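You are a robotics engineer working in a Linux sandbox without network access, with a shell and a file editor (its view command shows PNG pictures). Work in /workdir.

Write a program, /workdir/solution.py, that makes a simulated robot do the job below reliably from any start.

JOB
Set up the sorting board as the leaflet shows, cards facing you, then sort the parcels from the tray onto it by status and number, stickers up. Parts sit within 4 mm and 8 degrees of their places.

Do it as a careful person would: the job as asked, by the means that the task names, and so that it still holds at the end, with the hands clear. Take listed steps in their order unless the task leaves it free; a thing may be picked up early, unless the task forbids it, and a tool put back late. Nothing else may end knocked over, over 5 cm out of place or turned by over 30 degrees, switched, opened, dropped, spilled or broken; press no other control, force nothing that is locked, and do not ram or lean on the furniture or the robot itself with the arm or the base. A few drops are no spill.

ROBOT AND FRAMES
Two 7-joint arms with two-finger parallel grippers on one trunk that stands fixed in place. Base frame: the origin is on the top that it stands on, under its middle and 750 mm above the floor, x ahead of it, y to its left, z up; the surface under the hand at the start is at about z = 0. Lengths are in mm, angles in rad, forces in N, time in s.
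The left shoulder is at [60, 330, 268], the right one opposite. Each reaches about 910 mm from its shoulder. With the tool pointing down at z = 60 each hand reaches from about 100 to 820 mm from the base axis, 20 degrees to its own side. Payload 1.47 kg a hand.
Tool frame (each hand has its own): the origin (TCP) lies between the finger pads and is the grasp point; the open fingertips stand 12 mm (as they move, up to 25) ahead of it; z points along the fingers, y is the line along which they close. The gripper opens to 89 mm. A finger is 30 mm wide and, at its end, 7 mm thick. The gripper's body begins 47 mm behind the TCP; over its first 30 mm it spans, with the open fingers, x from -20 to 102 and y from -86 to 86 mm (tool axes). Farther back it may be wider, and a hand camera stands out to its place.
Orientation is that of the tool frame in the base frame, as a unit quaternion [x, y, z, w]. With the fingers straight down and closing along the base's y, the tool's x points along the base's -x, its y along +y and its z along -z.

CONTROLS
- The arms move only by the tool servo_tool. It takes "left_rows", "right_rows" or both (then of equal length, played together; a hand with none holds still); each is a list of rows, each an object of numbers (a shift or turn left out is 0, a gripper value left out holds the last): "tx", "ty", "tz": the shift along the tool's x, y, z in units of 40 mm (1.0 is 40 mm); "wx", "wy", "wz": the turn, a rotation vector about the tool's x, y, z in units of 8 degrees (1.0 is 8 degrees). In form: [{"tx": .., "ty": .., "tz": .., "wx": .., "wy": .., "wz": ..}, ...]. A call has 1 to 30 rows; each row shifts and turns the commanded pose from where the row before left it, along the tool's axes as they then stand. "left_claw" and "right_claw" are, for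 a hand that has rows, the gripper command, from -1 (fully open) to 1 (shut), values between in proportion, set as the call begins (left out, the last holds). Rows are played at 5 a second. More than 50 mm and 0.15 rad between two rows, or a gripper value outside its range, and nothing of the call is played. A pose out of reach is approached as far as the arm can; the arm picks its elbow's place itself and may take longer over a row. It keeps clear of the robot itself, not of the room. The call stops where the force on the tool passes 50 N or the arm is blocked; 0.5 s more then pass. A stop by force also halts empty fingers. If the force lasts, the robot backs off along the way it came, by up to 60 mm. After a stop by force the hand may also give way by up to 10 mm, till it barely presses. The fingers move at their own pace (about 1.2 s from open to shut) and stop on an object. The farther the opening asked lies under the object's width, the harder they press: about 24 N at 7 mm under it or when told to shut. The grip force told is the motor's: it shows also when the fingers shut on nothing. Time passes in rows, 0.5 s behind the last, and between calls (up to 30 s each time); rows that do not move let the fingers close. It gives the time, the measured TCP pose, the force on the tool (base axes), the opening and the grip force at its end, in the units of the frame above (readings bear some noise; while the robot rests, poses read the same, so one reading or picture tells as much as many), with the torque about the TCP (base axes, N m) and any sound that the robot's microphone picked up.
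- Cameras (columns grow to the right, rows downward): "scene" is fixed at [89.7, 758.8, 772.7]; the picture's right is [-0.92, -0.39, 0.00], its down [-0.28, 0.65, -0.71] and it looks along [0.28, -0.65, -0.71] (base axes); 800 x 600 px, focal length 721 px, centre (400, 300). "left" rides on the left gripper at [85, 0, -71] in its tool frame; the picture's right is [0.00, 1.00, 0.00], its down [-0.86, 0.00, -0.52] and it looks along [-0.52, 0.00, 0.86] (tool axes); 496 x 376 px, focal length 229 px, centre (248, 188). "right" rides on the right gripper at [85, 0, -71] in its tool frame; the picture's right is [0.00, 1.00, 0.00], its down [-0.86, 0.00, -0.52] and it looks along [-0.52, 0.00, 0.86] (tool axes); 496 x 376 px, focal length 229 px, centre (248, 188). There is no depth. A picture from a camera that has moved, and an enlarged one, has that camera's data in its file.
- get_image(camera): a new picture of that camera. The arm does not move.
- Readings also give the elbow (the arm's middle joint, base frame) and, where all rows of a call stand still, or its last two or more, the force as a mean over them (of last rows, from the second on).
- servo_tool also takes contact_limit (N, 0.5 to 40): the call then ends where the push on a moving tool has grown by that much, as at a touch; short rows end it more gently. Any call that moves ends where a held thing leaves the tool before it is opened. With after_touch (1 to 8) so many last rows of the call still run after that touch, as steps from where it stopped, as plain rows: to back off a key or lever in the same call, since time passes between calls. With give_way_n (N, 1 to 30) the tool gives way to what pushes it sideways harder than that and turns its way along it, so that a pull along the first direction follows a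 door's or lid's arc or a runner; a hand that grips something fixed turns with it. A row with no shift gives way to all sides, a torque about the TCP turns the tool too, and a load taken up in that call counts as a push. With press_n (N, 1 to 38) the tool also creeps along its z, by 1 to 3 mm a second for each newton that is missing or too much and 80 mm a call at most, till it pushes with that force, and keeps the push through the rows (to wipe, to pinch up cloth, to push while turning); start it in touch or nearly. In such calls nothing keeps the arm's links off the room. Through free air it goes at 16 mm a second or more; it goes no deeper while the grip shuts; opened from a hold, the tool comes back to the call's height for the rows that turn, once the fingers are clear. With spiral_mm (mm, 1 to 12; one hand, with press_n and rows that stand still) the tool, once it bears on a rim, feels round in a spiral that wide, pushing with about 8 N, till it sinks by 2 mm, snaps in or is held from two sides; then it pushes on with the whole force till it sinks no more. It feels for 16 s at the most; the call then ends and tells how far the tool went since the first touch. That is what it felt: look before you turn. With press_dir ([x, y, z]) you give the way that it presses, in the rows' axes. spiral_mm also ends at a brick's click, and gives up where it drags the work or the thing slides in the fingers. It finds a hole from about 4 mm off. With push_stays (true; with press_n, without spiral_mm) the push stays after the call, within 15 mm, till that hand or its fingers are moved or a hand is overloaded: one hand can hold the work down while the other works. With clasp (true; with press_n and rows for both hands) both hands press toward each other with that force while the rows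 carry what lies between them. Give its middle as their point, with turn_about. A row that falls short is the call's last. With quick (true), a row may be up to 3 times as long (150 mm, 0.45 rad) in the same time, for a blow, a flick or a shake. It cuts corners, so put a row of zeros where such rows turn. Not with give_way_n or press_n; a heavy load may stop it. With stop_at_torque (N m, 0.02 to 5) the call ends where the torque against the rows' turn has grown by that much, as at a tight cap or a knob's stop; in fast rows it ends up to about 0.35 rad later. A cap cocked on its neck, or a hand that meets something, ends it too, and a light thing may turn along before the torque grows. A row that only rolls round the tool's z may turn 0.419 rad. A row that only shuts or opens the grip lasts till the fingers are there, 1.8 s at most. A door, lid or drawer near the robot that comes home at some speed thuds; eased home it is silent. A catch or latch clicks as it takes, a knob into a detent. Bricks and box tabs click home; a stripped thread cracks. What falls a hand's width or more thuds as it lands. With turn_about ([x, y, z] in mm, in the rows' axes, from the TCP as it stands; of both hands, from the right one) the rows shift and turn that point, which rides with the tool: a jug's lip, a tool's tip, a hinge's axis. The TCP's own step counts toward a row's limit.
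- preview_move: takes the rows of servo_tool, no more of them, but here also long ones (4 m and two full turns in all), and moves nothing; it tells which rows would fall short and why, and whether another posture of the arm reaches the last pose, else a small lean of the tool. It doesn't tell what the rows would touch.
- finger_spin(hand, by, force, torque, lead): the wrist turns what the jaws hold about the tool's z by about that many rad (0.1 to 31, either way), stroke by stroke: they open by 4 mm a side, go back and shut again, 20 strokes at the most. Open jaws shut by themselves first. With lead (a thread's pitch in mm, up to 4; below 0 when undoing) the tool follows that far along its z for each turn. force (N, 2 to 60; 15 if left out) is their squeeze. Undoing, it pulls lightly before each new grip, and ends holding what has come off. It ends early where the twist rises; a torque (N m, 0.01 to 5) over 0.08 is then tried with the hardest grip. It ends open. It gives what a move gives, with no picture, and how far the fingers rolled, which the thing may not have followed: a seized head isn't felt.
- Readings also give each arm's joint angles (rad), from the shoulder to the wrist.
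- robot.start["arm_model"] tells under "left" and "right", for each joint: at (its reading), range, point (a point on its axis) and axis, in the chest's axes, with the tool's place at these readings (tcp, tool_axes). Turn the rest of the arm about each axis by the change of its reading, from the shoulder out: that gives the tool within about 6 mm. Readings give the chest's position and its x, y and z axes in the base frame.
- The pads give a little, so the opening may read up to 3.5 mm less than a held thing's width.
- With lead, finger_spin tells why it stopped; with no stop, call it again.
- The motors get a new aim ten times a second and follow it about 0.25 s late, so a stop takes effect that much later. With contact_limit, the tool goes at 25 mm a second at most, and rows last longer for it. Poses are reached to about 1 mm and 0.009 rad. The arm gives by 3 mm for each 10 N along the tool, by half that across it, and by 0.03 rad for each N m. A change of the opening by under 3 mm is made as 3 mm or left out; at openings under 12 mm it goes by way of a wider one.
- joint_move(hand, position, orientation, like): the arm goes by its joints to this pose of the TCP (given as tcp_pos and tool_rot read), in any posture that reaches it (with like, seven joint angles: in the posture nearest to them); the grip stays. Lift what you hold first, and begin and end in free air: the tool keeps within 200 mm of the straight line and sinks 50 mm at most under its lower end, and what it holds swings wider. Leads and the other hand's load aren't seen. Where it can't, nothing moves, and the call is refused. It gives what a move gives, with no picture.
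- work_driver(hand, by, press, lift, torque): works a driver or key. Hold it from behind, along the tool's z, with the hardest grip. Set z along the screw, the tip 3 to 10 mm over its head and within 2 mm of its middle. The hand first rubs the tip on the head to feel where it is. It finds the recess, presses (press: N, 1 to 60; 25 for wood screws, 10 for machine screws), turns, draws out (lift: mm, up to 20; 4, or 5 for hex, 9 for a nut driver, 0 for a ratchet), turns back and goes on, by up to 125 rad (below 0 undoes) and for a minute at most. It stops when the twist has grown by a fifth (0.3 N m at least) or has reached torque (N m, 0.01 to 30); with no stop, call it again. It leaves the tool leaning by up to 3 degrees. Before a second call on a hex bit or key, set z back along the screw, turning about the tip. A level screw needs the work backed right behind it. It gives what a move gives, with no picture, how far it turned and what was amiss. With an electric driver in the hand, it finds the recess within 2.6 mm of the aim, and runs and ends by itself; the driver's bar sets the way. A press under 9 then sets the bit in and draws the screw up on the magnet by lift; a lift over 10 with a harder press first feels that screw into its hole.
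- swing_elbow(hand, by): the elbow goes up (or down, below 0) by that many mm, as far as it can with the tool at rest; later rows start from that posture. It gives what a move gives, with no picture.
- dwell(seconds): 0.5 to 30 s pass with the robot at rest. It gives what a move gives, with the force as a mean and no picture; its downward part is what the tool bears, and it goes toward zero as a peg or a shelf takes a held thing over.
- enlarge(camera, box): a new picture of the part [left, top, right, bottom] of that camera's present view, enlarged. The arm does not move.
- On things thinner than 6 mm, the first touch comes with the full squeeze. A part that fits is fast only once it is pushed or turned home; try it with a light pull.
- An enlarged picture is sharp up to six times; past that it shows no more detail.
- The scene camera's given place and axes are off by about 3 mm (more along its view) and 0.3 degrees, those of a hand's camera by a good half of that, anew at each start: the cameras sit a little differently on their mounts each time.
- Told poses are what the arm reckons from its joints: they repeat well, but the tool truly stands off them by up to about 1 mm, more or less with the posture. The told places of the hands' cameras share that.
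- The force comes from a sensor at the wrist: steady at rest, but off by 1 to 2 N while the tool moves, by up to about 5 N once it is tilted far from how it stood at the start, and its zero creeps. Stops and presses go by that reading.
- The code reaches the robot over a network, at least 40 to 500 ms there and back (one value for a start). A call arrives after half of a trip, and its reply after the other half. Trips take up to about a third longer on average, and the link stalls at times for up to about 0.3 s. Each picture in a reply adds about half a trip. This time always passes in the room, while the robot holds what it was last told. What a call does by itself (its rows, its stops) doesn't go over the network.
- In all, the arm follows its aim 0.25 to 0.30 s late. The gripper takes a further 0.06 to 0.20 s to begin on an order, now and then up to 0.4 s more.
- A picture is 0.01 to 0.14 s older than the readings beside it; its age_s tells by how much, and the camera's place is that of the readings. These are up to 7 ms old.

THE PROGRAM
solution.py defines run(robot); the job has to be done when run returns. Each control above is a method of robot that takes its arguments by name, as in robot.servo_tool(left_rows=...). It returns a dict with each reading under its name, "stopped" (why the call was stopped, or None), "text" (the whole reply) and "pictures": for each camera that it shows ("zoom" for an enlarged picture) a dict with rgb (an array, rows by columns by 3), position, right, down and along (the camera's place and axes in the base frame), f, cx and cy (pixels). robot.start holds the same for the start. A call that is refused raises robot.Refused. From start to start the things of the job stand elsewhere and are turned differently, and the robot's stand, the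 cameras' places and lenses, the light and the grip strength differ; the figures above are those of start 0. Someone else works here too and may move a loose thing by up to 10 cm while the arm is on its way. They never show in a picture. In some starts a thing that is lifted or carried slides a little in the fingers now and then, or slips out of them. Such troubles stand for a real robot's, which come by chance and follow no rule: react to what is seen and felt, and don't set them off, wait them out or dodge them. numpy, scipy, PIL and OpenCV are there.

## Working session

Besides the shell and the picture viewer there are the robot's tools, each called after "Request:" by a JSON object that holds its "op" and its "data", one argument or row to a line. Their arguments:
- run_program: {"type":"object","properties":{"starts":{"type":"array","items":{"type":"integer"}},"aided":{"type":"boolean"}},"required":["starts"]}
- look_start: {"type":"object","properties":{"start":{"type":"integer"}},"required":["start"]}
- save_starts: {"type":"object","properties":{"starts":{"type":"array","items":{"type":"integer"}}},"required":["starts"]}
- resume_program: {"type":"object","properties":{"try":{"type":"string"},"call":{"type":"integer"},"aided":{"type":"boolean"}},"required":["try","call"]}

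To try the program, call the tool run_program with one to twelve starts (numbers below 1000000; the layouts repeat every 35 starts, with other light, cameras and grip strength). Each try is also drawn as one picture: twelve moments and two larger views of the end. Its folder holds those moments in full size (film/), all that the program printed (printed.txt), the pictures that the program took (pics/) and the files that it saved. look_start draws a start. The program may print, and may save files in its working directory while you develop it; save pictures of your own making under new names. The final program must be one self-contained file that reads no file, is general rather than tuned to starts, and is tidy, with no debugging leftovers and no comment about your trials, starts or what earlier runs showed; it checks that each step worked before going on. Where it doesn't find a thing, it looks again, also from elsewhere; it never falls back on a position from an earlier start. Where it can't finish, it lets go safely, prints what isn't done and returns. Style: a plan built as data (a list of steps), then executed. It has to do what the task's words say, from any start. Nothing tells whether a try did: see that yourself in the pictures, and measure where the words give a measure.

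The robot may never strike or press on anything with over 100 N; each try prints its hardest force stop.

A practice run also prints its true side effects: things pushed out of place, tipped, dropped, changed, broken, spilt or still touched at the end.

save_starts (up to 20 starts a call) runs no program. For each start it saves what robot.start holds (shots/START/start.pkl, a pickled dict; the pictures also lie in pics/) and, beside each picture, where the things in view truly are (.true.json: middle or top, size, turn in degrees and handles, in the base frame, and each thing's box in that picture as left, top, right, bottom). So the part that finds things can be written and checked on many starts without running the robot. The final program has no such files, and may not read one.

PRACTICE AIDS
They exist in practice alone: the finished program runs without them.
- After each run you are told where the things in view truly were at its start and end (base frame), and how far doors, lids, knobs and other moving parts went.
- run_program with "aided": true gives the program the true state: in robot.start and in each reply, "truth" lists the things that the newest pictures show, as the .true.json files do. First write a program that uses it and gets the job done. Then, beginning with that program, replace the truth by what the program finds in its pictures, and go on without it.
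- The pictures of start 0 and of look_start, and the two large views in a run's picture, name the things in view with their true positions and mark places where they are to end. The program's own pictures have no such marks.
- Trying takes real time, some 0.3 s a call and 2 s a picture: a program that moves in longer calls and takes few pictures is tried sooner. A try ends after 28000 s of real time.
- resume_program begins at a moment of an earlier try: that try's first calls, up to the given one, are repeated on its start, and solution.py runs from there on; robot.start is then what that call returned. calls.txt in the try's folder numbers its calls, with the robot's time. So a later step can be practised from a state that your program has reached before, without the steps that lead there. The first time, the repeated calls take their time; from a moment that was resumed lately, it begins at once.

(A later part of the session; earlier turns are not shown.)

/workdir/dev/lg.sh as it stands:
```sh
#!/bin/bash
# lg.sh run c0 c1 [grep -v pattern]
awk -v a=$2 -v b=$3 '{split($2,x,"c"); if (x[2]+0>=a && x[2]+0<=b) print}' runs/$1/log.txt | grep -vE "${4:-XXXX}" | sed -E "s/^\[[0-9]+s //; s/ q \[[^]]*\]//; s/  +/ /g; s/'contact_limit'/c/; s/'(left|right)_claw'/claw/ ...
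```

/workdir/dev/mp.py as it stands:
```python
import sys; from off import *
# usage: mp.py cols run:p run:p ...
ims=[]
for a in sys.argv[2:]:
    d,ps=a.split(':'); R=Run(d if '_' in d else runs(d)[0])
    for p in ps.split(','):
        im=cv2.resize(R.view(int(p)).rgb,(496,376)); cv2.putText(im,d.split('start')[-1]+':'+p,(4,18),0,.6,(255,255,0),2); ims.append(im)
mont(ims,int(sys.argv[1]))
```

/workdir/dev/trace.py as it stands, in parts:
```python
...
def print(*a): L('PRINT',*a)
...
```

```bash
cd /workdir; W=170 dev/lg.sh 053_start0 262 417 'XXXX' | grep -E "TOUCH|press_n|choose_grip|TRUTH" | cut -c1-150; cd dev; python3 mp.py 3 053_start0:73,74,75,143; ls ../runs/053_start0/film
```

```text
c274 p96] choose_grip fallen yellow card <525.5 -222.5 6.7 82.1 0.1 0> -> (21.33, right, <24 0 8.8 0 0 0>, 0)
c274 p96] choose_grip fallen yellow card <525.5 -222.5 6.7 172.1 0 0.1> -> (0.47, right, <0 0 4.9 180 0 0>, 180)
c280 p97] . s r 23 {c: 6} <527.2 -221.2 31 -8.3 -0.2 0.1> F [-0.7 -0.4 2.1] w 88.90 0 stopped in row 17 TOUCH
c289 p99] . s r 12 {c: 4} <525.7 -221 30.1 -7.9 -0.1 0> F [-0.1 0.1 0.9] w 21.60 0 stopped in row 8 TOUCH
c289 p99] TRUTH lane card 525 -220 2 -98 90 80 5 70
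c290 p99] . s r 11 {'press_n': 6} <533.1 -219.8 29.8 -7.9 -0.1 -0.1> F [0.7 0.2 3.6] w 21.60 0
c290 p99] TRUTH lane card 532 -219 2 -98 90 80 5 70
c291 p99] TRUTH lane card 532 -220 2 -98 90 80 5 70
c292 p99] TRUTH lane card 531 -220 3 -98 90 80 5 70
c305 p107] choose_grip fallen yellow card <531.2 -222.4 7.3 82.1 -0.5 0> -> (40.34, right, <24 0 8.8 0 0 0>, 0)
c305 p107] choose_grip fallen yellow card <531.2 -222.4 7.3 172.1 0 -0.5> -> (4.47, right, <0 0 4.9 180 0 0>, 180)
c311 p108] . s r 23 {c: 6} <532.7 -221.9 28 -8.1 -0.2 0.4> F [-0.9 0.4 0.6] w 88.60 0 stopped in row 17 TOUCH
c320 p110] . s r 11 {c: 4} <531.7 -221.4 29.9 -8.1 0 0.1> F [-0.2 -0.4 0.9] w 22.00 0 stopped in row 8 TOUCH
c320 p110] TRUTH lane card 531 -220 2 -98 90 80 5 70
c321 p110] . s r 11 {'press_n': 6} <539.3 -224.8 29.8 -8 -0.4 -0.1> F [1.5 0. 3.8] w 22.00 0
c321 p110] TRUTH lane card 537 -222 2 -97 90 80 5 70
c322 p110] TRUTH lane card 537 -223 3 -97 90 80 5 70
c336 p118] choose_grip fallen yellow card <536.8 -225.5 7.6 82.2 -0.6 0> -> (43.35, right, <24 0 8.8 0 0 0>, 0)
c336 p118] choose_grip fallen yellow card <536.8 -225.5 7.6 172.2 0 -0.6> -> (4.47, right, <0 0 4.9 180 0 0>, 180)
c342 p119] . s r 24 {c: 6} <539 -223.8 27.2 -7.8 0.1 0.4> F [-1.7 -0.2 2.6] w 88.90 0 stopped in row 19 TOUCH
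c351 p121] . s r 12 {c: 4} <538.1 -224.3 29.8 -7.8 0.1 0.1> F [-0.1 -0.7 0.8] w 22.00 0 stopped in row 9 TOUCH
c351 p121] TRUTH lane card 536 -223 2 -97 90 80 5 70
c352 p121] . s r 11 {'press_n': 6} <543.7 -227 29.7 -7.7 -0.1 0.1> F [ 0. -0.4 5.3] w 22.00 0
c352 p121] TRUTH lane card 542 -225 2 -97 90 80 5 70
c353 p121] TRUTH lane card 541 -226 3 -97 90 80 5 70
c367 p129] choose_grip fallen yellow card <541.4 -228.3 6.9 82.3 -0.3 0> -> (35.14, right, <-24 0 8.8 180 0 0>, 180)
c367 p129] choose_grip fallen yellow card <541.4 -228.3 6.9 172.3 0 -0.3> -> (2.47, right, <0 0 4.9 180 0 0>, 180)
c373 p130] . s r 23 {c: 6} <541.2 -228 25.9 -7.9 0 0.1> F [-0.7 -0.3 0.2] w 88.60 0 stopped in row 18 TOUCH
c382 p132] . s r 12 {c: 4} <542.4 -227.1 29.9 -7.6 -0.1 -0.3> F [-0.4 -0.7 1. ] w 21.60 0 stopped in row 9 TOUCH
c382 p132] TRUTH lane card 542 -226 2 -97 90 80 5 70
c383 p132] . s r 11 {'press_n': 6} <550 -228.8 29.9 -7.3 -0.4 0.3> F [-0.6 0.7 6. ] w 21.60 0
c383 p132] TRUTH lane card 548 -227 2 -97 90 80 5 70
c384 p132] TRUTH lane card 547 -228 2 -97 90 80 5 70
c398 p140] choose_grip fallen yellow card <548 -230.3 4.5 82.2 1.6 0> -> (1.35, right, <24 0 8.8 0 0 0>, 0)
c398 p140] choose_grip fallen yellow card <548 -230.3 4.5 172.2 0 1.6> -> (0.47, right, <0 0 4.9 180 0 0>, 180)
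c404 p141] . s r 24 {c: 6} <551.2 -205.6 28 82.1 0.5 0.1> F [-0.7 -0.3 0.1] w 78.80 0 stopped in row 19 TOUCH
c413 p143] . s r 12 {c: 4} <548.4 -229.1 29.9 82.3 -0.1 -0.1> F [-0.7 -0.8 1.2] w 21.60 0 stopped in row 8 TOUCH
c413 p143] TRUTH lane card 548 -228 2 -97 90 80 5 70
c414 p143] . s r 16 {'press_n': 6} <537.1 -215.5 29.6 82.1 0.1 -0.3> F [-0.3 -0.1 6.3] w 21.20 0
c414 p143] TRUTH lane card 537 -215 2 -97 90 80 5 70
c415 p143] TRUTH lane card 536 -214 3 -97 90 80 5 70
00_0s.png
01_36s.png
02_58s.png
03_95s.png
04_134s.png
05_173s.png
06_240s.png
07_303s.png
08_423s.png
09_589s.png
10_655s.png
11_730s.png
```

View /workdir/dev/a.png

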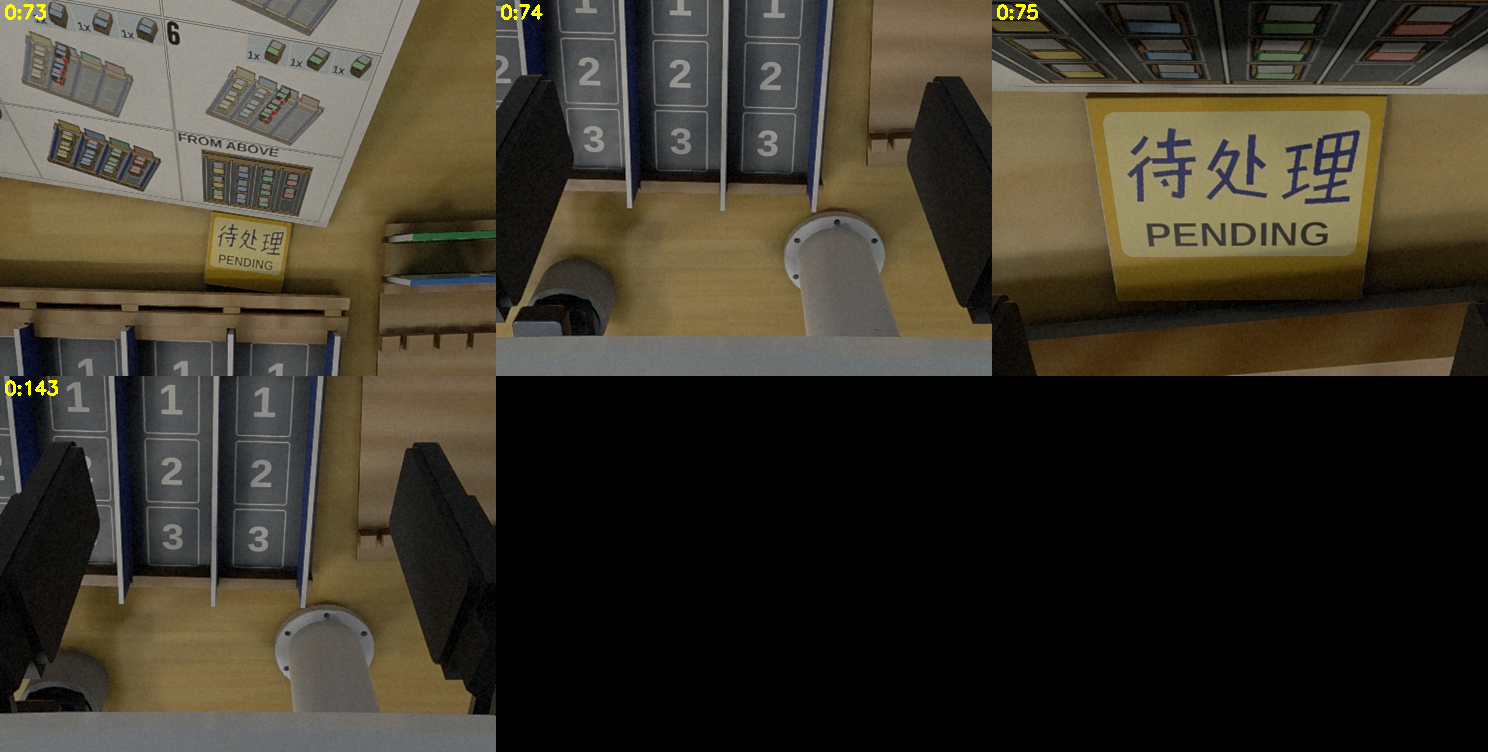

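Request:
{"op": "run_program", "data": {
  "starts": [210,213,216,219,221,224,227,230,233,236,240,243]
}}

```text
start 210: the program ran to its end; ended at 933 s after 684 calls; force stops 0; side effects: none; picture: runs/054_start210/film.png
truly, at the start (base frame, mm): sorting board middle [324.0, -97.0, 16.0], turned -91.0 degrees; short divider middle [330.0, -378.0, 31.0], turned -88.0 degrees; short divider middle [332.0, -412.0, 31.0], turned -88.0 degrees; short divider middle [333.0, -446.0, 31.0], turned -88.0 degrees; short divider middle [335.0, -480.0, 31.0], turned -88.0 degrees; short divider middle [336.0, -514.0, 31.0], turned -88.0 degrees; lane card middle [540.0, -481.0, 43.0], turned -88.0 degrees; lane card middle [498.0, -395.0, 43.0], turned -88.0 degrees; lane card middle [536.0, -394.0, 43.0], turned -88.0 degrees; lane card middle [502.0, -483.0, 43.0], turned -88.0 degrees; small parcel middle [461.0, 193.0, 25.0], turned -91.0 degrees; small parcel middle [249.0, 349.0, 22.0], turned -86.0 degrees; small parcel middle [249.0, 193.0, 28.0], turned -91.0 degrees; small parcel middle [461.0, 271.0, 25.0], turned -94.0 degrees; small parcel middle [461.0, 427.0, 21.0], turned -93.0 degrees; small parcel middle [355.0, 349.0, 27.0], turned -88.0 degrees
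truly, at the end (base frame, mm): sorting board middle [324.0, -97.0, 16.0], turned -91.0 degrees; short divider middle [316.0, 103.0, 37.0], turned -91.0 degrees; short divider middle [314.0, 4.0, 37.0], turned -91.0 degrees; short divider middle [312.0, -96.0, 37.0], turned -91.0 degrees; short divider middle [308.0, -197.0, 37.0], turned -91.0 degrees; short divider middle [307.0, -296.0, 37.0], turned -91.0 degrees; lane card middle [472.0, 49.0, 49.0], turned -91.0 degrees; lane card middle [468.0, -151.0, 49.0], turned -91.0 degrees; lane card middle [465.0, -251.0, 49.0], turned -91.0 degrees; small parcel middle [400.0, 51.0, 35.0], turned -91.0 degrees; small parcel middle [318.0, 54.0, 32.0], turned -93.0 degrees; small parcel middle [233.0, 56.0, 38.0], turned -91.0 degrees; small parcel middle [398.0, -48.0, 35.0], turned -89.0 degrees; small parcel middle [314.0, -45.0, 31.0], turned -91.0 degrees; small parcel middle [230.0, -46.0, 37.0], turned -90.0 degrees; small parcel middle [395.0, -149.0, 34.0], turned -91.0 degrees
Done.

start 213: the program ran to its end; ended at 935 s after 686 calls; force stops 0; side effects: none; picture: runs/054_start213/film.png
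truly, at the start (base frame, mm): sorting board middle [317.0, 1.0, 16.0], turned -89.0 degrees; short divider middle [337.0, -264.0, 31.0], turned -88.0 degrees; short divider middle [339.0, -298.0, 31.0], turned -88.0 degrees; short divider middle [340.0, -332.0, 31.0], turned -88.0 degrees; short divider middle [342.0, -365.0, 31.0], turned -88.0 degrees; short divider middle [343.0, -399.0, 31.0], turned -88.0 degrees; lane card middle [547.0, -367.0, 43.0], turned -88.0 degrees; lane card middle [505.0, -281.0, 43.0], turned -88.0 degrees; lane card middle [543.0, -279.0, 43.0], turned -88.0 degrees; lane card middle [509.0, -368.0, 43.0], turned -88.0 degrees; small parcel middle [461.0, 293.0, 25.0], turned -91.0 degrees; small parcel middle [249.0, 449.0, 22.0], turned -86.0 degrees; small parcel middle [249.0, 293.0, 28.0], turned -91.0 degrees; small parcel middle [461.0, 371.0, 25.0], turned -94.0 degrees; small parcel middle [461.0, 527.0, 21.0], turned -93.0 degrees; small parcel middle [355.0, 449.0, 27.0], turned -88.0 degrees
truly, at the end (base frame, mm): sorting board middle [317.0, 1.0, 16.0], turned -89.0 degrees; short divider middle [302.0, 201.0, 37.0], turned -89.0 degrees; short divider middle [303.0, 101.0, 37.0], turned -89.0 degrees; short divider middle [304.0, 1.0, 37.0], turned -89.0 degrees; short divider middle [306.0, -99.0, 37.0], turned -89.0 degrees; short divider middle [309.0, -199.0, 37.0], turned -89.0 degrees; lane card middle [459.0, 155.0, 49.0], turned -89.0 degrees; lane card middle [461.0, 54.0, 49.0], turned -89.0 degrees; lane card middle [463.0, -46.0, 49.0], turned -89.0 degrees; lane card middle [465.0, -145.0, 49.0], turned -89.0 degrees; small parcel middle [387.0, 153.0, 35.0], turned -89.0 degrees; small parcel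 middle [303.0, 151.0, 32.0], turned -89.0 degrees; small parcel middle [219.0, 149.0, 38.0], turned -89.0 degrees; small parcel middle [389.0, 53.0, 35.0], turned -88.0 degrees; small parcel middle [306.0, 52.0, 31.0], turned -89.0 degrees; small parcel middle [221.0, 49.0, 37.0], turned -88.0 degrees
Done.

start 216: the program ran to its end; ended at 1054 s after 736 calls; force stops 0; side effects: none; picture: runs/054_start216/film.png
truly, at the start (base frame, mm): sorting board middle [310.0, 28.0, 16.0], turned 1.0 degrees; short divider middle [329.0, -276.0, 31.0], turned -86.0 degrees; short divider middle [332.0, -310.0, 31.0], turned -86.0 degrees; short divider middle [334.0, -344.0, 31.0], turned -86.0 degrees; short divider middle [337.0, -377.0, 31.0], turned -86.0 degrees; short divider middle [340.0, -411.0, 31.0], turned -86.0 degrees; lane card middle [542.0, -371.0, 43.0], turned -86.0 degrees; lane card middle [497.0, -287.0, 43.0], turned -86.0 degrees; lane card middle [535.0, -284.0, 43.0], turned -86.0 degrees; lane card middle [504.0, -374.0, 43.0], turned -86.0 degrees; small parcel middle [461.0, 293.0, 25.0], turned -91.0 degrees; small parcel middle [249.0, 449.0, 22.0], turned -86.0 degrees; small parcel middle [249.0, 293.0, 28.0], turned -91.0 degrees; small parcel middle [656.0, 406.0, 21.0], turned -22.0 degrees; small parcel middle [461.0, 527.0, 21.0], turned -93.0 degrees; small parcel middle [355.0, 449.0, 27.0], turned -88.0 degrees
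truly, at the end (base frame, mm): sorting board middle [310.0, 28.0, 16.0], turned 1.0 degrees; short divider middle [110.0, 14.0, 37.0], turned 1.0 degrees; short divider middle [210.0, 15.0, 37.0], turned 0.0 degrees; short divider middle [310.0, 15.0, 37.0], turned 1.0 degrees; short divider middle [410.0, 17.0, 37.0], turned 0.0 degrees; short divider middle [510.0, 17.0, 37.0], turned 1.0 degrees; lane card middle [160.0, 171.0, 49.0], turned 1.0 degrees; lane card middle [258.0, 172.0, 49.0], turned 1.0 degrees; lane card middle [358.0, 173.0, 49.0], turned 0.0 degrees; lane card middle [458.0, 174.0, 49.0], turned 1.0 degrees; small parcel middle [160.0, 98.0, 35.0], turned 1.0 degrees; small parcel middle [160.0, 14.0, 32.0], turned 0.0 degrees; small parcel middle [161.0, -69.0, 38.0], turned 0.0 degrees; small parcel middle [259.0, 98.0, 35.0], turned 3.0 degrees; small parcel middle [260.0, 16.0, 31.0], turned 0.0 degrees; small parcel middle [261.0, -68.0, 37.0], turned 2.0 degrees
yellow parcel 1: the yellow parcel 1 isn't where it was
Done.

start 219: the program ran to its end; ended at 1068 s after 704 calls; force stops 0; side effects: none; picture: runs/054_start219/film.png
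truly, at the start (base frame, mm): sorting board middle [360.0, 0.0, 16.0], turned -90.0 degrees; short divider middle [346.0, -277.0, 31.0], turned -88.0 degrees; short divider middle [348.0, -311.0, 31.0], turned -88.0 degrees; short divider middle [349.0, -345.0, 31.0], turned -88.0 degrees; short divider middle [350.0, -379.0, 31.0], turned -88.0 degrees; short divider middle [352.0, -413.0, 31.0], turned -88.0 degrees; lane card middle [555.0, -381.0, 43.0], turned -88.0 degrees; lane card middle [514.0, -295.0, 43.0], turned -88.0 degrees; lane card middle [552.0, -293.0, 43.0], turned -88.0 degrees; lane card middle [518.0, -383.0, 43.0], turned -88.0 degrees; small parcel middle [461.0, 293.0, 25.0], turned -91.0 degrees; small parcel middle [249.0, 449.0, 22.0], turned -86.0 degrees; small parcel middle [249.0, 293.0, 28.0], turned -91.0 degrees; small parcel middle [461.0, 371.0, 25.0], turned -94.0 degrees; small parcel middle [461.0, 527.0, 21.0], turned -93.0 degrees; small parcel middle [355.0, 449.0, 27.0], turned -88.0 degrees
truly, at the end (base frame, mm): sorting board middle [360.0, 0.0, 16.0], turned -90.0 degrees; short divider middle [347.0, 201.0, 37.0], turned -90.0 degrees; short divider middle [347.0, 100.0, 37.0], turned -91.0 degrees; short divider middle [347.0, 0.0, 37.0], turned -90.0 degrees; short divider middle [347.0, -100.0, 37.0], turned -90.0 degrees; short divider middle [347.0, -199.0, 37.0], turned -90.0 degrees; lane card middle [506.0, 150.0, 49.0], turned -90.0 degrees; lane card middle [506.0, 50.0, 49.0], turned -90.0 degrees; lane card middle [504.0, -50.0, 49.0], turned -90.0 degrees; lane card middle [504.0, -150.0, 49.0], turned -91.0 degrees; small parcel middle [433.0, 150.0, 35.0], turned -90.0 degrees; small parcel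 middle [349.0, 151.0, 32.0], turned -91.0 degrees; small parcel middle [265.0, 150.0, 38.0], turned -90.0 degrees; small parcel middle [432.0, 50.0, 35.0], turned -89.0 degrees; small parcel middle [349.0, 51.0, 31.0], turned -90.0 degrees; small parcel middle [265.0, 51.0, 37.0], turned -90.0 degrees
divider 3: stopped in row 9 (right hand): the held thing left the tool; the commanded pose is now the measured one
Done.

start 221: the program ran to its end; ended at 1012 s after 745 calls; force stops 0; side effects: none; picture: runs/054_start221/film.png
truly, at the start (base frame, mm): sorting board middle [285.0, -5.0, 16.0], turned 2.0 degrees; short divider middle [320.0, -268.0, 31.0], turned -85.0 degrees; short divider middle [323.0, -302.0, 31.0], turned -85.0 degrees; short divider middle [326.0, -336.0, 31.0], turned -85.0 degrees; short divider middle [328.0, -370.0, 31.0], turned -85.0 degrees; short divider middle [331.0, -403.0, 31.0], turned -85.0 degrees; lane card middle [533.0, -363.0, 43.0], turned -85.0 degrees; lane card middle [488.0, -278.0, 43.0], turned -85.0 degrees; lane card middle [526.0, -275.0, 43.0], turned -85.0 degrees; lane card middle [496.0, -366.0, 43.0], turned -85.0 degrees; small parcel middle [461.0, 293.0, 25.0], turned -91.0 degrees; small parcel middle [249.0, 449.0, 22.0], turned -86.0 degrees; small parcel middle [249.0, 293.0, 28.0], turned -91.0 degrees; small parcel middle [461.0, 371.0, 25.0], turned -94.0 degrees; small parcel middle [461.0, 527.0, 21.0], turned -93.0 degrees; small parcel middle [355.0, 449.0, 27.0], turned -88.0 degrees
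truly, at the end (base frame, mm): sorting board middle [285.0, -5.0, 16.0], turned 2.0 degrees; short divider middle [86.0, -26.0, 37.0], turned 2.0 degrees; short divider middle [186.0, -21.0, 37.0], turned 2.0 degrees; short divider middle [286.0, -17.0, 37.0], turned 2.0 degrees; short divider middle [386.0, -14.0, 37.0], turned 2.0 degrees; short divider middle [486.0, -10.0, 37.0], turned 2.0 degrees; lane card middle [130.0, 134.0, 49.0], turned 2.0 degrees; lane card middle [429.0, 146.0, 49.0], turned 2.0 degrees; small parcel middle [132.0, 61.0, 35.0], turned 2.0 degrees; small parcel middle [136.0, -23.0, 32.0], turned 2.0 degrees; small parcel middle [139.0, -106.0, 38.0], turned 2.0 degrees; small parcel middle [232.0, 66.0, 35.0], turned 2.0 degrees; small parcel middle [236.0, -20.0, 31.0], turned 3.0 degrees; small parcel middle [238.0, -105.0, 37.0], turned 3.0 degrees; small parcel middle [331.0, 69.0, 34.0], turned 2.0 degrees; small parcel middle [335.0, -15.0, 30.0], turned 2.0 degrees
yellow parcel 1: stopped in row 4 (left hand): the arm was blocked (arm near the robot's body); the commanded pose is now the measured one
red parcel 1: the red parcel 1 isn't where it was
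Done.

start 224: the program ran to its end; ended at 1224 s after 691 calls; force stops 0; side effects: none; picture: runs/054_start224/film.png
truly, at the start (base frame, mm): sorting board middle [326.0, -186.0, 16.0], turned -91.0 degrees; short divider middle [282.0, -456.0, 31.0], turned -91.0 degrees; short divider middle [281.0, -490.0, 31.0], turned -91.0 degrees; short divider middle [281.0, -524.0, 31.0], turned -91.0 degrees; short divider middle [280.0, -558.0, 31.0], turned -91.0 degrees; short divider middle [280.0, -592.0, 31.0], turned -91.0 degrees; lane card middle [485.0, -570.0, 43.0], turned -91.0 degrees; lane card middle [448.0, -482.0, 43.0], turned -91.0 degrees; lane card middle [486.0, -482.0, 43.0], turned -91.0 degrees; lane card middle [447.0, -570.0, 43.0], turned -91.0 degrees; small parcel middle [461.0, 93.0, 25.0], turned -91.0 degrees; small parcel middle [249.0, 249.0, 22.0], turned -86.0 degrees; small parcel middle [249.0, 93.0, 28.0], turned -91.0 degrees; small parcel middle [564.0, 221.0, 21.0], turned -151.0 degrees; small parcel middle [461.0, 327.0, 21.0], turned -93.0 degrees; small parcel middle [355.0, 249.0, 27.0], turned -88.0 degrees
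truly, at the end (base frame, mm): sorting board middle [326.0, -186.0, 16.0], turned -91.0 degrees; short divider middle [317.0, 15.0, 37.0], turned -91.0 degrees; short divider middle [316.0, -86.0, 37.0], turned -91.0 degrees; short divider middle [313.0, -186.0, 37.0], turned -91.0 degrees; short divider middle [311.0, -286.0, 37.0], turned -91.0 degrees; short divider middle [309.0, -385.0, 37.0], turned -91.0 degrees; lane card middle [472.0, -139.0, 49.0], turned -91.0 degrees; lane card middle [469.0, -240.0, 49.0], turned -91.0 degrees; lane card middle [467.0, -339.0, 49.0], turned -91.0 degrees; small parcel middle [401.0, -38.0, 35.0], turned -91.0 degrees; small parcel middle [317.0, -35.0, 32.0], turned -91.0 degrees; small parcel middle [233.0, -34.0, 38.0], turned -91.0 degrees; small parcel middle [400.0, -138.0, 35.0], turned -91.0 degrees; small parcel middle [316.0, -136.0, 31.0], turned -91.0 degrees; small parcel middle [231.0, -134.0, 37.0], turned -91.0 degrees; small parcel middle [397.0, -237.0, 34.0], turned -91.0 degrees
Done.

start 227: the program ran to its end; ended at 932 s after 700 calls; force stops 0; side effects: none; picture: runs/054_start227/film.png
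truly, at the start (base frame, mm): sorting board middle [358.0, 59.0, 16.0], turned -92.0 degrees; short divider middle [326.0, -214.0, 31.0], turned -93.0 degrees; short divider middle [325.0, -248.0, 31.0], turned -93.0 degrees; short divider middle [323.0, -282.0, 31.0], turned -93.0 degrees; short divider middle [321.0, -316.0, 31.0], turned -93.0 degrees; short divider middle [319.0, -350.0, 31.0], turned -93.0 degrees; lane card middle [525.0, -337.0, 43.0], turned -93.0 degrees; lane card middle [492.0, -247.0, 43.0], turned -93.0 degrees; lane card middle [530.0, -249.0, 43.0], turned -93.0 degrees; lane card middle [487.0, -335.0, 43.0], turned -93.0 degrees; small parcel middle [461.0, 343.0, 25.0], turned -91.0 degrees; small parcel middle [249.0, 499.0, 22.0], turned -86.0 degrees; small parcel middle [249.0, 343.0, 28.0], turned -91.0 degrees; small parcel middle [461.0, 421.0, 25.0], turned -94.0 degrees; small parcel middle [461.0, 577.0, 21.0], turned -93.0 degrees; small parcel middle [355.0, 499.0, 27.0], turned -88.0 degrees
truly, at the end (base frame, mm): sorting board middle [358.0, 59.0, 16.0], turned -92.0 degrees; short divider middle [353.0, 259.0, 37.0], turned 88.0 degrees; short divider middle [348.0, 159.0, 37.0], turned -92.0 degrees; short divider middle [345.0, 59.0, 37.0], turned -92.0 degrees; short divider middle [342.0, -41.0, 37.0], turned -92.0 degrees; short divider middle [338.0, -141.0, 37.0], turned -92.0 degrees; lane card middle [507.0, 202.0, 49.0], turned -92.0 degrees; lane card middle [504.0, 104.0, 49.0], turned -92.0 degrees; lane card middle [500.0, 4.0, 49.0], turned -92.0 degrees; lane card middle [497.0, -97.0, 49.0], turned -93.0 degrees; small parcel middle [436.0, 207.0, 35.0], turned -92.0 degrees; small parcel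 middle [352.0, 210.0, 32.0], turned -92.0 degrees; small parcel middle [268.0, 213.0, 38.0], turned -92.0 degrees; small parcel middle [432.0, 107.0, 35.0], turned -92.0 degrees; small parcel middle [348.0, 110.0, 31.0], turned -92.0 degrees; small parcel middle [264.0, 113.0, 37.0], turned -92.0 degrees
red parcel 1: the red parcel 1 isn't where it was
Done.

start 230: the program ran to its end; ended at 1037 s after 711 calls; force stops 0; side effects: none; picture: runs/054_start230/film.png
truly, at the start (base frame, mm): sorting board middle [366.0, -190.0, 16.0], turned -90.0 degrees; short divider middle [270.0, -467.0, 31.0], turned -87.0 degrees; short divider middle [271.0, -501.0, 31.0], turned -87.0 degrees; short divider middle [273.0, -535.0, 31.0], turned -87.0 degrees; short divider middle [274.0, -569.0, 31.0], turned -87.0 degrees; short divider middle [276.0, -603.0, 31.0], turned -87.0 degrees; lane card middle [480.0, -569.0, 43.0], turned -87.0 degrees; lane card middle [438.0, -483.0, 43.0], turned -87.0 degrees; lane card middle [476.0, -481.0, 43.0], turned -87.0 degrees; lane card middle [442.0, -571.0, 43.0], turned -87.0 degrees; small parcel middle [461.0, 93.0, 25.0], turned -91.0 degrees; small parcel middle [249.0, 249.0, 22.0], turned -86.0 degrees; small parcel middle [249.0, 93.0, 28.0], turned -91.0 degrees; small parcel middle [461.0, 171.0, 25.0], turned -94.0 degrees; small parcel middle [461.0, 327.0, 21.0], turned -93.0 degrees; small parcel middle [355.0, 249.0, 27.0], turned -88.0 degrees
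truly, at the end (base frame, mm): sorting board middle [366.0, -190.0, 16.0], turned -90.0 degrees; short divider middle [354.0, 10.0, 37.0], turned -91.0 degrees; short divider middle [354.0, -90.0, 37.0], turned -91.0 degrees; short divider middle [353.0, -190.0, 37.0], turned -91.0 degrees; short divider middle [353.0, -290.0, 37.0], turned -90.0 degrees; short divider middle [352.0, -390.0, 37.0], turned -91.0 degrees; lane card middle [512.0, -41.0, 49.0], turned -91.0 degrees; lane card middle [510.0, -141.0, 49.0], turned -90.0 degrees; lane card middle [511.0, -240.0, 49.0], turned -90.0 degrees; lane card middle [509.0, -341.0, 49.0], turned -91.0 degrees; small parcel middle [440.0, -40.0, 35.0], turned -91.0 degrees; small parcel middle [356.0, -40.0, 32.0], turned -91.0 degrees; small parcel middle [272.0, -39.0, 38.0], turned -91.0 degrees; small parcel middle [439.0, -140.0, 35.0], turned -90.0 degrees; small parcel middle [356.0, -140.0, 31.0], turned -90.0 degrees; small parcel middle [271.0, -139.0, 37.0], turned -90.0 degrees
Done.

start 233: the program ran to its end; ended at 1032 s after 731 calls; force stops 0; side effects: none; picture: runs/054_start233/film.png
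truly, at the start (base frame, mm): sorting board middle [374.0, 1.0, 16.0], turned -92.0 degrees; short divider middle [316.0, -274.0, 31.0], turned -90.0 degrees; short divider middle [316.0, -308.0, 31.0], turned -90.0 degrees; short divider middle [315.0, -342.0, 31.0], turned -90.0 degrees; short divider middle [315.0, -376.0, 31.0], turned -90.0 degrees; short divider middle [315.0, -410.0, 31.0], turned -90.0 degrees; lane card middle [520.0, -387.0, 43.0], turned -90.0 degrees; lane card middle [483.0, -298.0, 43.0], turned -90.0 degrees; lane card middle [521.0, -299.0, 43.0], turned -90.0 degrees; lane card middle [482.0, -386.0, 43.0], turned -90.0 degrees; small parcel middle [461.0, 293.0, 25.0], turned -91.0 degrees; small parcel middle [249.0, 449.0, 22.0], turned -86.0 degrees; small parcel middle [249.0, 293.0, 28.0], turned -91.0 degrees; small parcel middle [461.0, 371.0, 25.0], turned -94.0 degrees; small parcel middle [461.0, 527.0, 21.0], turned -93.0 degrees; small parcel middle [355.0, 449.0, 27.0], turned -88.0 degrees
truly, at the end (base frame, mm): sorting board middle [374.0, 1.0, 16.0], turned -92.0 degrees; short divider middle [368.0, 200.0, 37.0], turned -92.0 degrees; short divider middle [364.0, 101.0, 37.0], turned -92.0 degrees; short divider middle [360.0, 1.0, 37.0], turned -92.0 degrees; short divider middle [358.0, -99.0, 37.0], turned -92.0 degrees; short divider middle [354.0, -199.0, 37.0], turned -92.0 degrees; lane card middle [524.0, 144.0, 49.0], turned -92.0 degrees; lane card middle [521.0, 46.0, 49.0], turned -92.0 degrees; lane card middle [517.0, -54.0, 49.0], turned -93.0 degrees; lane card middle [513.0, -155.0, 49.0], turned -92.0 degrees; small parcel middle [452.0, 148.0, 35.0], turned -92.0 degrees; small parcel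 middle [368.0, 150.0, 32.0], turned -92.0 degrees; small parcel middle [284.0, 153.0, 38.0], turned -92.0 degrees; small parcel middle [448.0, 48.0, 35.0], turned -92.0 degrees; small parcel middle [364.0, 50.0, 31.0], turned -92.0 degrees; small parcel middle [281.0, 53.0, 37.0], turned -92.0 degrees
divider 1: stopped in row 5 (right hand): the held thing left the tool; the commanded pose is now the measured one
divider 4: stopped in row 7 (right hand): the held thing left the tool; the commanded pose is now the measured one
Done.

start 236: the program ran to its end; ended at 1210 s after 732 calls; force stops 0; side effects: none; picture: runs/054_start236/film.png
truly, at the start (base frame, mm): sorting board middle [291.0, -43.0, 16.0], turned -93.0 degrees; short divider middle [313.0, -304.0, 31.0], turned -91.0 degrees; short divider middle [313.0, -338.0, 31.0], turned -91.0 degrees; short divider middle [312.0, -372.0, 31.0], turned -91.0 degrees; short divider middle [312.0, -406.0, 31.0], turned -91.0 degrees; short divider middle [311.0, -440.0, 31.0], turned -91.0 degrees; lane card middle [517.0, -420.0, 43.0], turned -91.0 degrees; lane card middle [480.0, -331.0, 43.0], turned -91.0 degrees; lane card middle [518.0, -332.0, 43.0], turned -91.0 degrees; lane card middle [479.0, -419.0, 43.0], turned -91.0 degrees; small parcel middle [461.0, 243.0, 25.0], turned -91.0 degrees; small parcel middle [249.0, 399.0, 22.0], turned -86.0 degrees; small parcel middle [249.0, 243.0, 28.0], turned -91.0 degrees; small parcel middle [461.0, 321.0, 25.0], turned -94.0 degrees; small parcel middle [461.0, 477.0, 21.0], turned -93.0 degrees; small parcel middle [355.0, 399.0, 27.0], turned -88.0 degrees
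truly, at the end (base frame, mm): sorting board middle [291.0, -43.0, 16.0], turned -93.0 degrees; short divider middle [286.0, 157.0, 37.0], turned -92.0 degrees; short divider middle [283.0, 57.0, 37.0], turned -92.0 degrees; short divider middle [277.0, -43.0, 37.0], turned -92.0 degrees; short divider middle [273.0, -143.0, 37.0], turned -93.0 degrees; short divider middle [269.0, -243.0, 37.0], turned -92.0 degrees; lane card middle [442.0, 100.0, 49.0], turned -93.0 degrees; lane card middle [438.0, 0.0, 49.0], turned -92.0 degrees; lane card middle [433.0, -100.0, 49.0], turned -92.0 degrees; lane card middle [429.0, -200.0, 49.0], turned -92.0 degrees; small parcel middle [370.0, 103.0, 35.0], turned -93.0 degrees; small parcel middle [286.0, 107.0, 32.0], turned -94.0 degrees; small parcel middle [202.0, 111.0, 38.0], turned -93.0 degrees; small parcel middle [366.0, 3.0, 35.0], turned -91.0 degrees; small parcel middle [282.0, 7.0, 31.0], turned -92.0 degrees; small parcel middle [197.0, 12.0, 37.0], turned -92.0 degrees
yellow parcel 1: the yellow parcel 1 isn't where it was
yellow parcel 1: the fingers met something
Done.

start 240: the program ran to its end; ended at 935 s after 692 calls; force stops 0; side effects: none; picture: runs/054_start240/film.png
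truly, at the start (base frame, mm): sorting board middle [364.0, -94.0, 16.0], turned -88.0 degrees; short divider middle [298.0, -366.0, 31.0], turned -87.0 degrees; short divider middle [300.0, -400.0, 31.0], turned -87.0 degrees; short divider middle [302.0, -434.0, 31.0], turned -87.0 degrees; short divider middle [304.0, -468.0, 31.0], turned -87.0 degrees; short divider middle [306.0, -502.0, 31.0], turned -87.0 degrees; lane card middle [509.0, -466.0, 43.0], turned -87.0 degrees; lane card middle [466.0, -381.0, 43.0], turned -87.0 degrees; lane card middle [504.0, -379.0, 43.0], turned -87.0 degrees; lane card middle [471.0, -469.0, 43.0], turned -87.0 degrees; small parcel middle [461.0, 193.0, 25.0], turned -91.0 degrees; small parcel middle [249.0, 349.0, 22.0], turned -86.0 degrees; small parcel middle [249.0, 193.0, 28.0], turned -91.0 degrees; small parcel middle [461.0, 271.0, 25.0], turned -94.0 degrees; small parcel middle [461.0, 427.0, 21.0], turned -93.0 degrees; small parcel middle [355.0, 349.0, 27.0], turned -88.0 degrees
truly, at the end (base frame, mm): sorting board middle [364.0, -94.0, 16.0], turned -88.0 degrees; short divider middle [346.0, 106.0, 37.0], turned -88.0 degrees; short divider middle [349.0, 6.0, 37.0], turned -88.0 degrees; short divider middle [352.0, -94.0, 37.0], turned -88.0 degrees; short divider middle [355.0, -195.0, 37.0], turned -88.0 degrees; short divider middle [358.0, -294.0, 37.0], turned -88.0 degrees; lane card middle [505.0, 61.0, 49.0], turned -88.0 degrees; lane card middle [508.0, -39.0, 49.0], turned -88.0 degrees; lane card middle [510.0, -140.0, 49.0], turned -88.0 degrees; lane card middle [514.0, -241.0, 49.0], turned -88.0 degrees; small parcel middle [432.0, 58.0, 35.0], turned -88.0 degrees; small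 parcel middle [349.0, 56.0, 32.0], turned -89.0 degrees; small parcel middle [265.0, 53.0, 38.0], turned -89.0 degrees; small parcel middle [436.0, -42.0, 35.0], turned -88.0 degrees; small parcel middle [352.0, -44.0, 31.0], turned -89.0 degrees; small parcel middle [268.0, -46.0, 37.0], turned -88.0 degrees
Done.

start 243: the program ran to its end; ended at 1035 s after 686 calls; force stops 0; side effects: none; picture: runs/054_start243/film.png
truly, at the start (base frame, mm): sorting board middle [353.0, 2.0, 16.0], turned -92.0 degrees; short divider middle [329.0, -278.0, 31.0], turned -86.0 degrees; short divider middle [331.0, -312.0, 31.0], turned -86.0 degrees; short divider middle [334.0, -346.0, 31.0], turned -86.0 degrees; short divider middle [336.0, -380.0, 31.0], turned -86.0 degrees; short divider middle [338.0, -414.0, 31.0], turned -86.0 degrees; lane card middle [541.0, -375.0, 43.0], turned -86.0 degrees; lane card middle [497.0, -290.0, 43.0], turned -86.0 degrees; lane card middle [535.0, -287.0, 43.0], turned -86.0 degrees; lane card middle [503.0, -378.0, 43.0], turned -86.0 degrees; small parcel middle [461.0, 293.0, 25.0], turned -91.0 degrees; small parcel middle [249.0, 449.0, 22.0], turned -86.0 degrees; small parcel middle [249.0, 293.0, 28.0], turned -91.0 degrees; small parcel middle [461.0, 371.0, 25.0], turned -94.0 degrees; small parcel middle [461.0, 527.0, 21.0], turned -93.0 degrees; small parcel middle [355.0, 449.0, 27.0], turned -88.0 degrees
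truly, at the end (base frame, mm): sorting board middle [353.0, 2.0, 16.0], turned -92.0 degrees; short divider middle [348.0, 202.0, 37.0], turned -92.0 degrees; short divider middle [345.0, 103.0, 37.0], turned -92.0 degrees; short divider middle [341.0, 2.0, 37.0], turned -92.0 degrees; short divider middle [336.0, -97.0, 37.0], turned -92.0 degrees; short divider middle [334.0, -197.0, 37.0], turned -92.0 degrees; lane card middle [505.0, 147.0, 49.0], turned -92.0 degrees; lane card middle [500.0, 47.0, 49.0], turned -92.0 degrees; lane card middle [496.0, -53.0, 49.0], turned -93.0 degrees; lane card middle [492.0, -154.0, 49.0], turned -93.0 degrees; small parcel middle [432.0, 149.0, 35.0], turned -92.0 degrees; small parcel middle [348.0, 152.0, 32.0], turned -93.0 degrees; small parcel middle [265.0, 156.0, 38.0], turned -93.0 degrees; small parcel middle [428.0, 49.0, 35.0], turned -92.0 degrees; small parcel middle [344.0, 52.0, 31.0], turned -92.0 degrees; small parcel middle [260.0, 56.0, 37.0], turned -92.0 degrees
Done.
```

```bash
cd /workdir; cp solution.py /tmp/solution_054.py; ls runs/054_start210 runs/054_start210/film; ls runs/054_start210/pics | tail -8; python3 -c "
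from PIL import Image
print(Image.open('runs/054_start210/film.png').size)"; grep -n -B12 -A6 "blocked" runs/054_start221/calls.txt | cut -c1-220 | head -60
```

```text
runs/054_start210:
calls.txt
film
film.png
pics
printed.txt
solution.py

runs/054_start210/film:
00_0s.png
01_45s.png
02_88s.png
03_115s.png
04_161s.png
05_228s.png
06_315s.png
07_435s.png
08_601s.png
09_705s.png
10_824s.png
11_933s.png
730_zoom.json
730_zoom.png
732_zoom.json
732_zoom.png
733_zoom.json
733_zoom.png
734_zoom.json
734_zoom.png
(1280, 1000)
```

View /workdir/runs/054_start221/film.png

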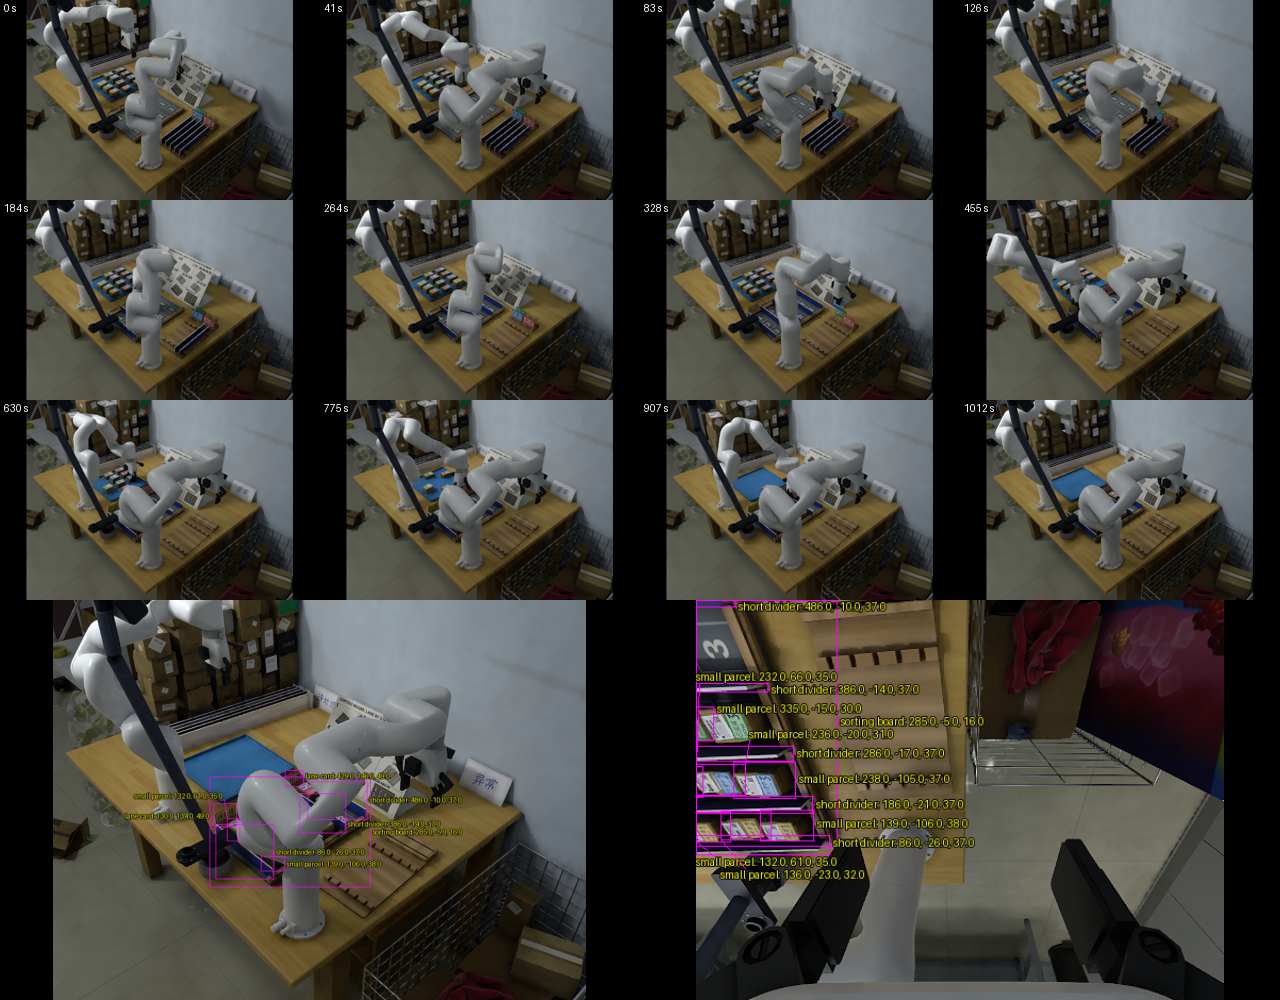

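```bash
cd /workdir; sed -n 1,3p runs/054_start221/calls.txt | cut -c1-200; grep -n -i "stop\|block" runs/054_start221/calls.txt | cut -c1-200 | head -5; ls runs/054_start221/pics | tail -130 | grep png | tr '\n' ' '; cat runs/054_start221/pics/$(ls runs/054_start221/pics | grep json | tail -1)
```

```text
1 3.6 s joint_move
2 7.2 s joint_move
3 8.0 s joint_move
700_left.png 702_zoom.png 711_zoom.png 712_zoom.png 713_zoom.png 717_zoom.png 718_zoom.png 719_zoom.png 721_zoom.png 722_zoom.png 723_zoom.png 725_zoom.png 726_zoom.png 727_zoom.png 729_zoom.png 730_zoom.png 731_zoom.png 733_zoom.png 734_zoom.png 735_zoom.png 737_zoom.png 738_zoom.png 739_zoom.png 741_zoom.png 742_zoom.png 743_zoom.png 745_zoom.png 746_zoom.png 747_zoom.png 749_zoom.png 750_zoom.png 751_zoom.png 753_zoom.png 754_zoom.png 755_zoom.png 757_zoom.png 758_zoom.png 759_zoom.png 761_zoom.png 762_zoom.png 763_zoom.png 765_zoom.png 766_zoom.png 767_zoom.png 769_zoom.png 770_zoom.png 771_zoom.png 773_zoom.png 774_zoom.png 775_zoom.png 777_zoom.png 778_zoom.png 779_zoom.png 781_zoom.png 782_zoom.png 783_zoom.png 785_zoom.png 786_zoom.png 787_zoom.png 789_zoom.png 790_zoom.png 791_zoom.png 793_zoom.png 794_zoom.png 795_zoom.png {"position": [434.6, -11.2, 400.7], "right": [-0.0002, -1.0, -0.0014], "down": [-0.9925, 0.0, 0.1223], "along": [-0.1223, 0.0013, -0.9925], "f": 1337.9, "cx": 250.9, "cy": 357.2, "age_s": 0.095}
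```

```bash
cd /workdir; cat > dev/ends.py <<'E'
import sys,glob,json,numpy as np,cv2
run=sys.argv[1]
tiles=[]
for d in sorted(glob.glob(f'/workdir/runs/{run}_start*'),key=lambda s:int(s.split('start')[-1])):
    ps=sorted(glob.glob(d+'/pics/*.png'),key=lambda s:int(s.split('/')[-1].split('_')[0]))
    up,lo=ps[-54],ps[-53]
    im=np.vstack([cv2.imread(up),cv2.imread(lo)])[20:560]
    im=np.clip(im.astype(float)*(235/np.percentile(im,99.5)),0,255).astype(np.uint8)
    im=cv2.resize(im,None,fx=1.3,fy=1.3,interpolation=cv2.INTER_CUBIC)
    cv2.putText(im,d.split('start')[-1],(5,28),0,1,(0,255,255),2)
    tiles.append(im)
for k in range(0,len(tiles),6):
    t=tiles[k:k+6]; t+= [np.zeros_like(t[0])]*(6-len(t))
    cv2.imwrite(f'/workdir/dev/ends_{run}_{k//6}.png',np.vstack([np.hstack(t[:3]),np.hstack(t[3:])]))
E
python3 dev/ends.py 054; ls dev/ends_*
```

```text
dev/ends_054_0.png
dev/ends_054_1.png
```

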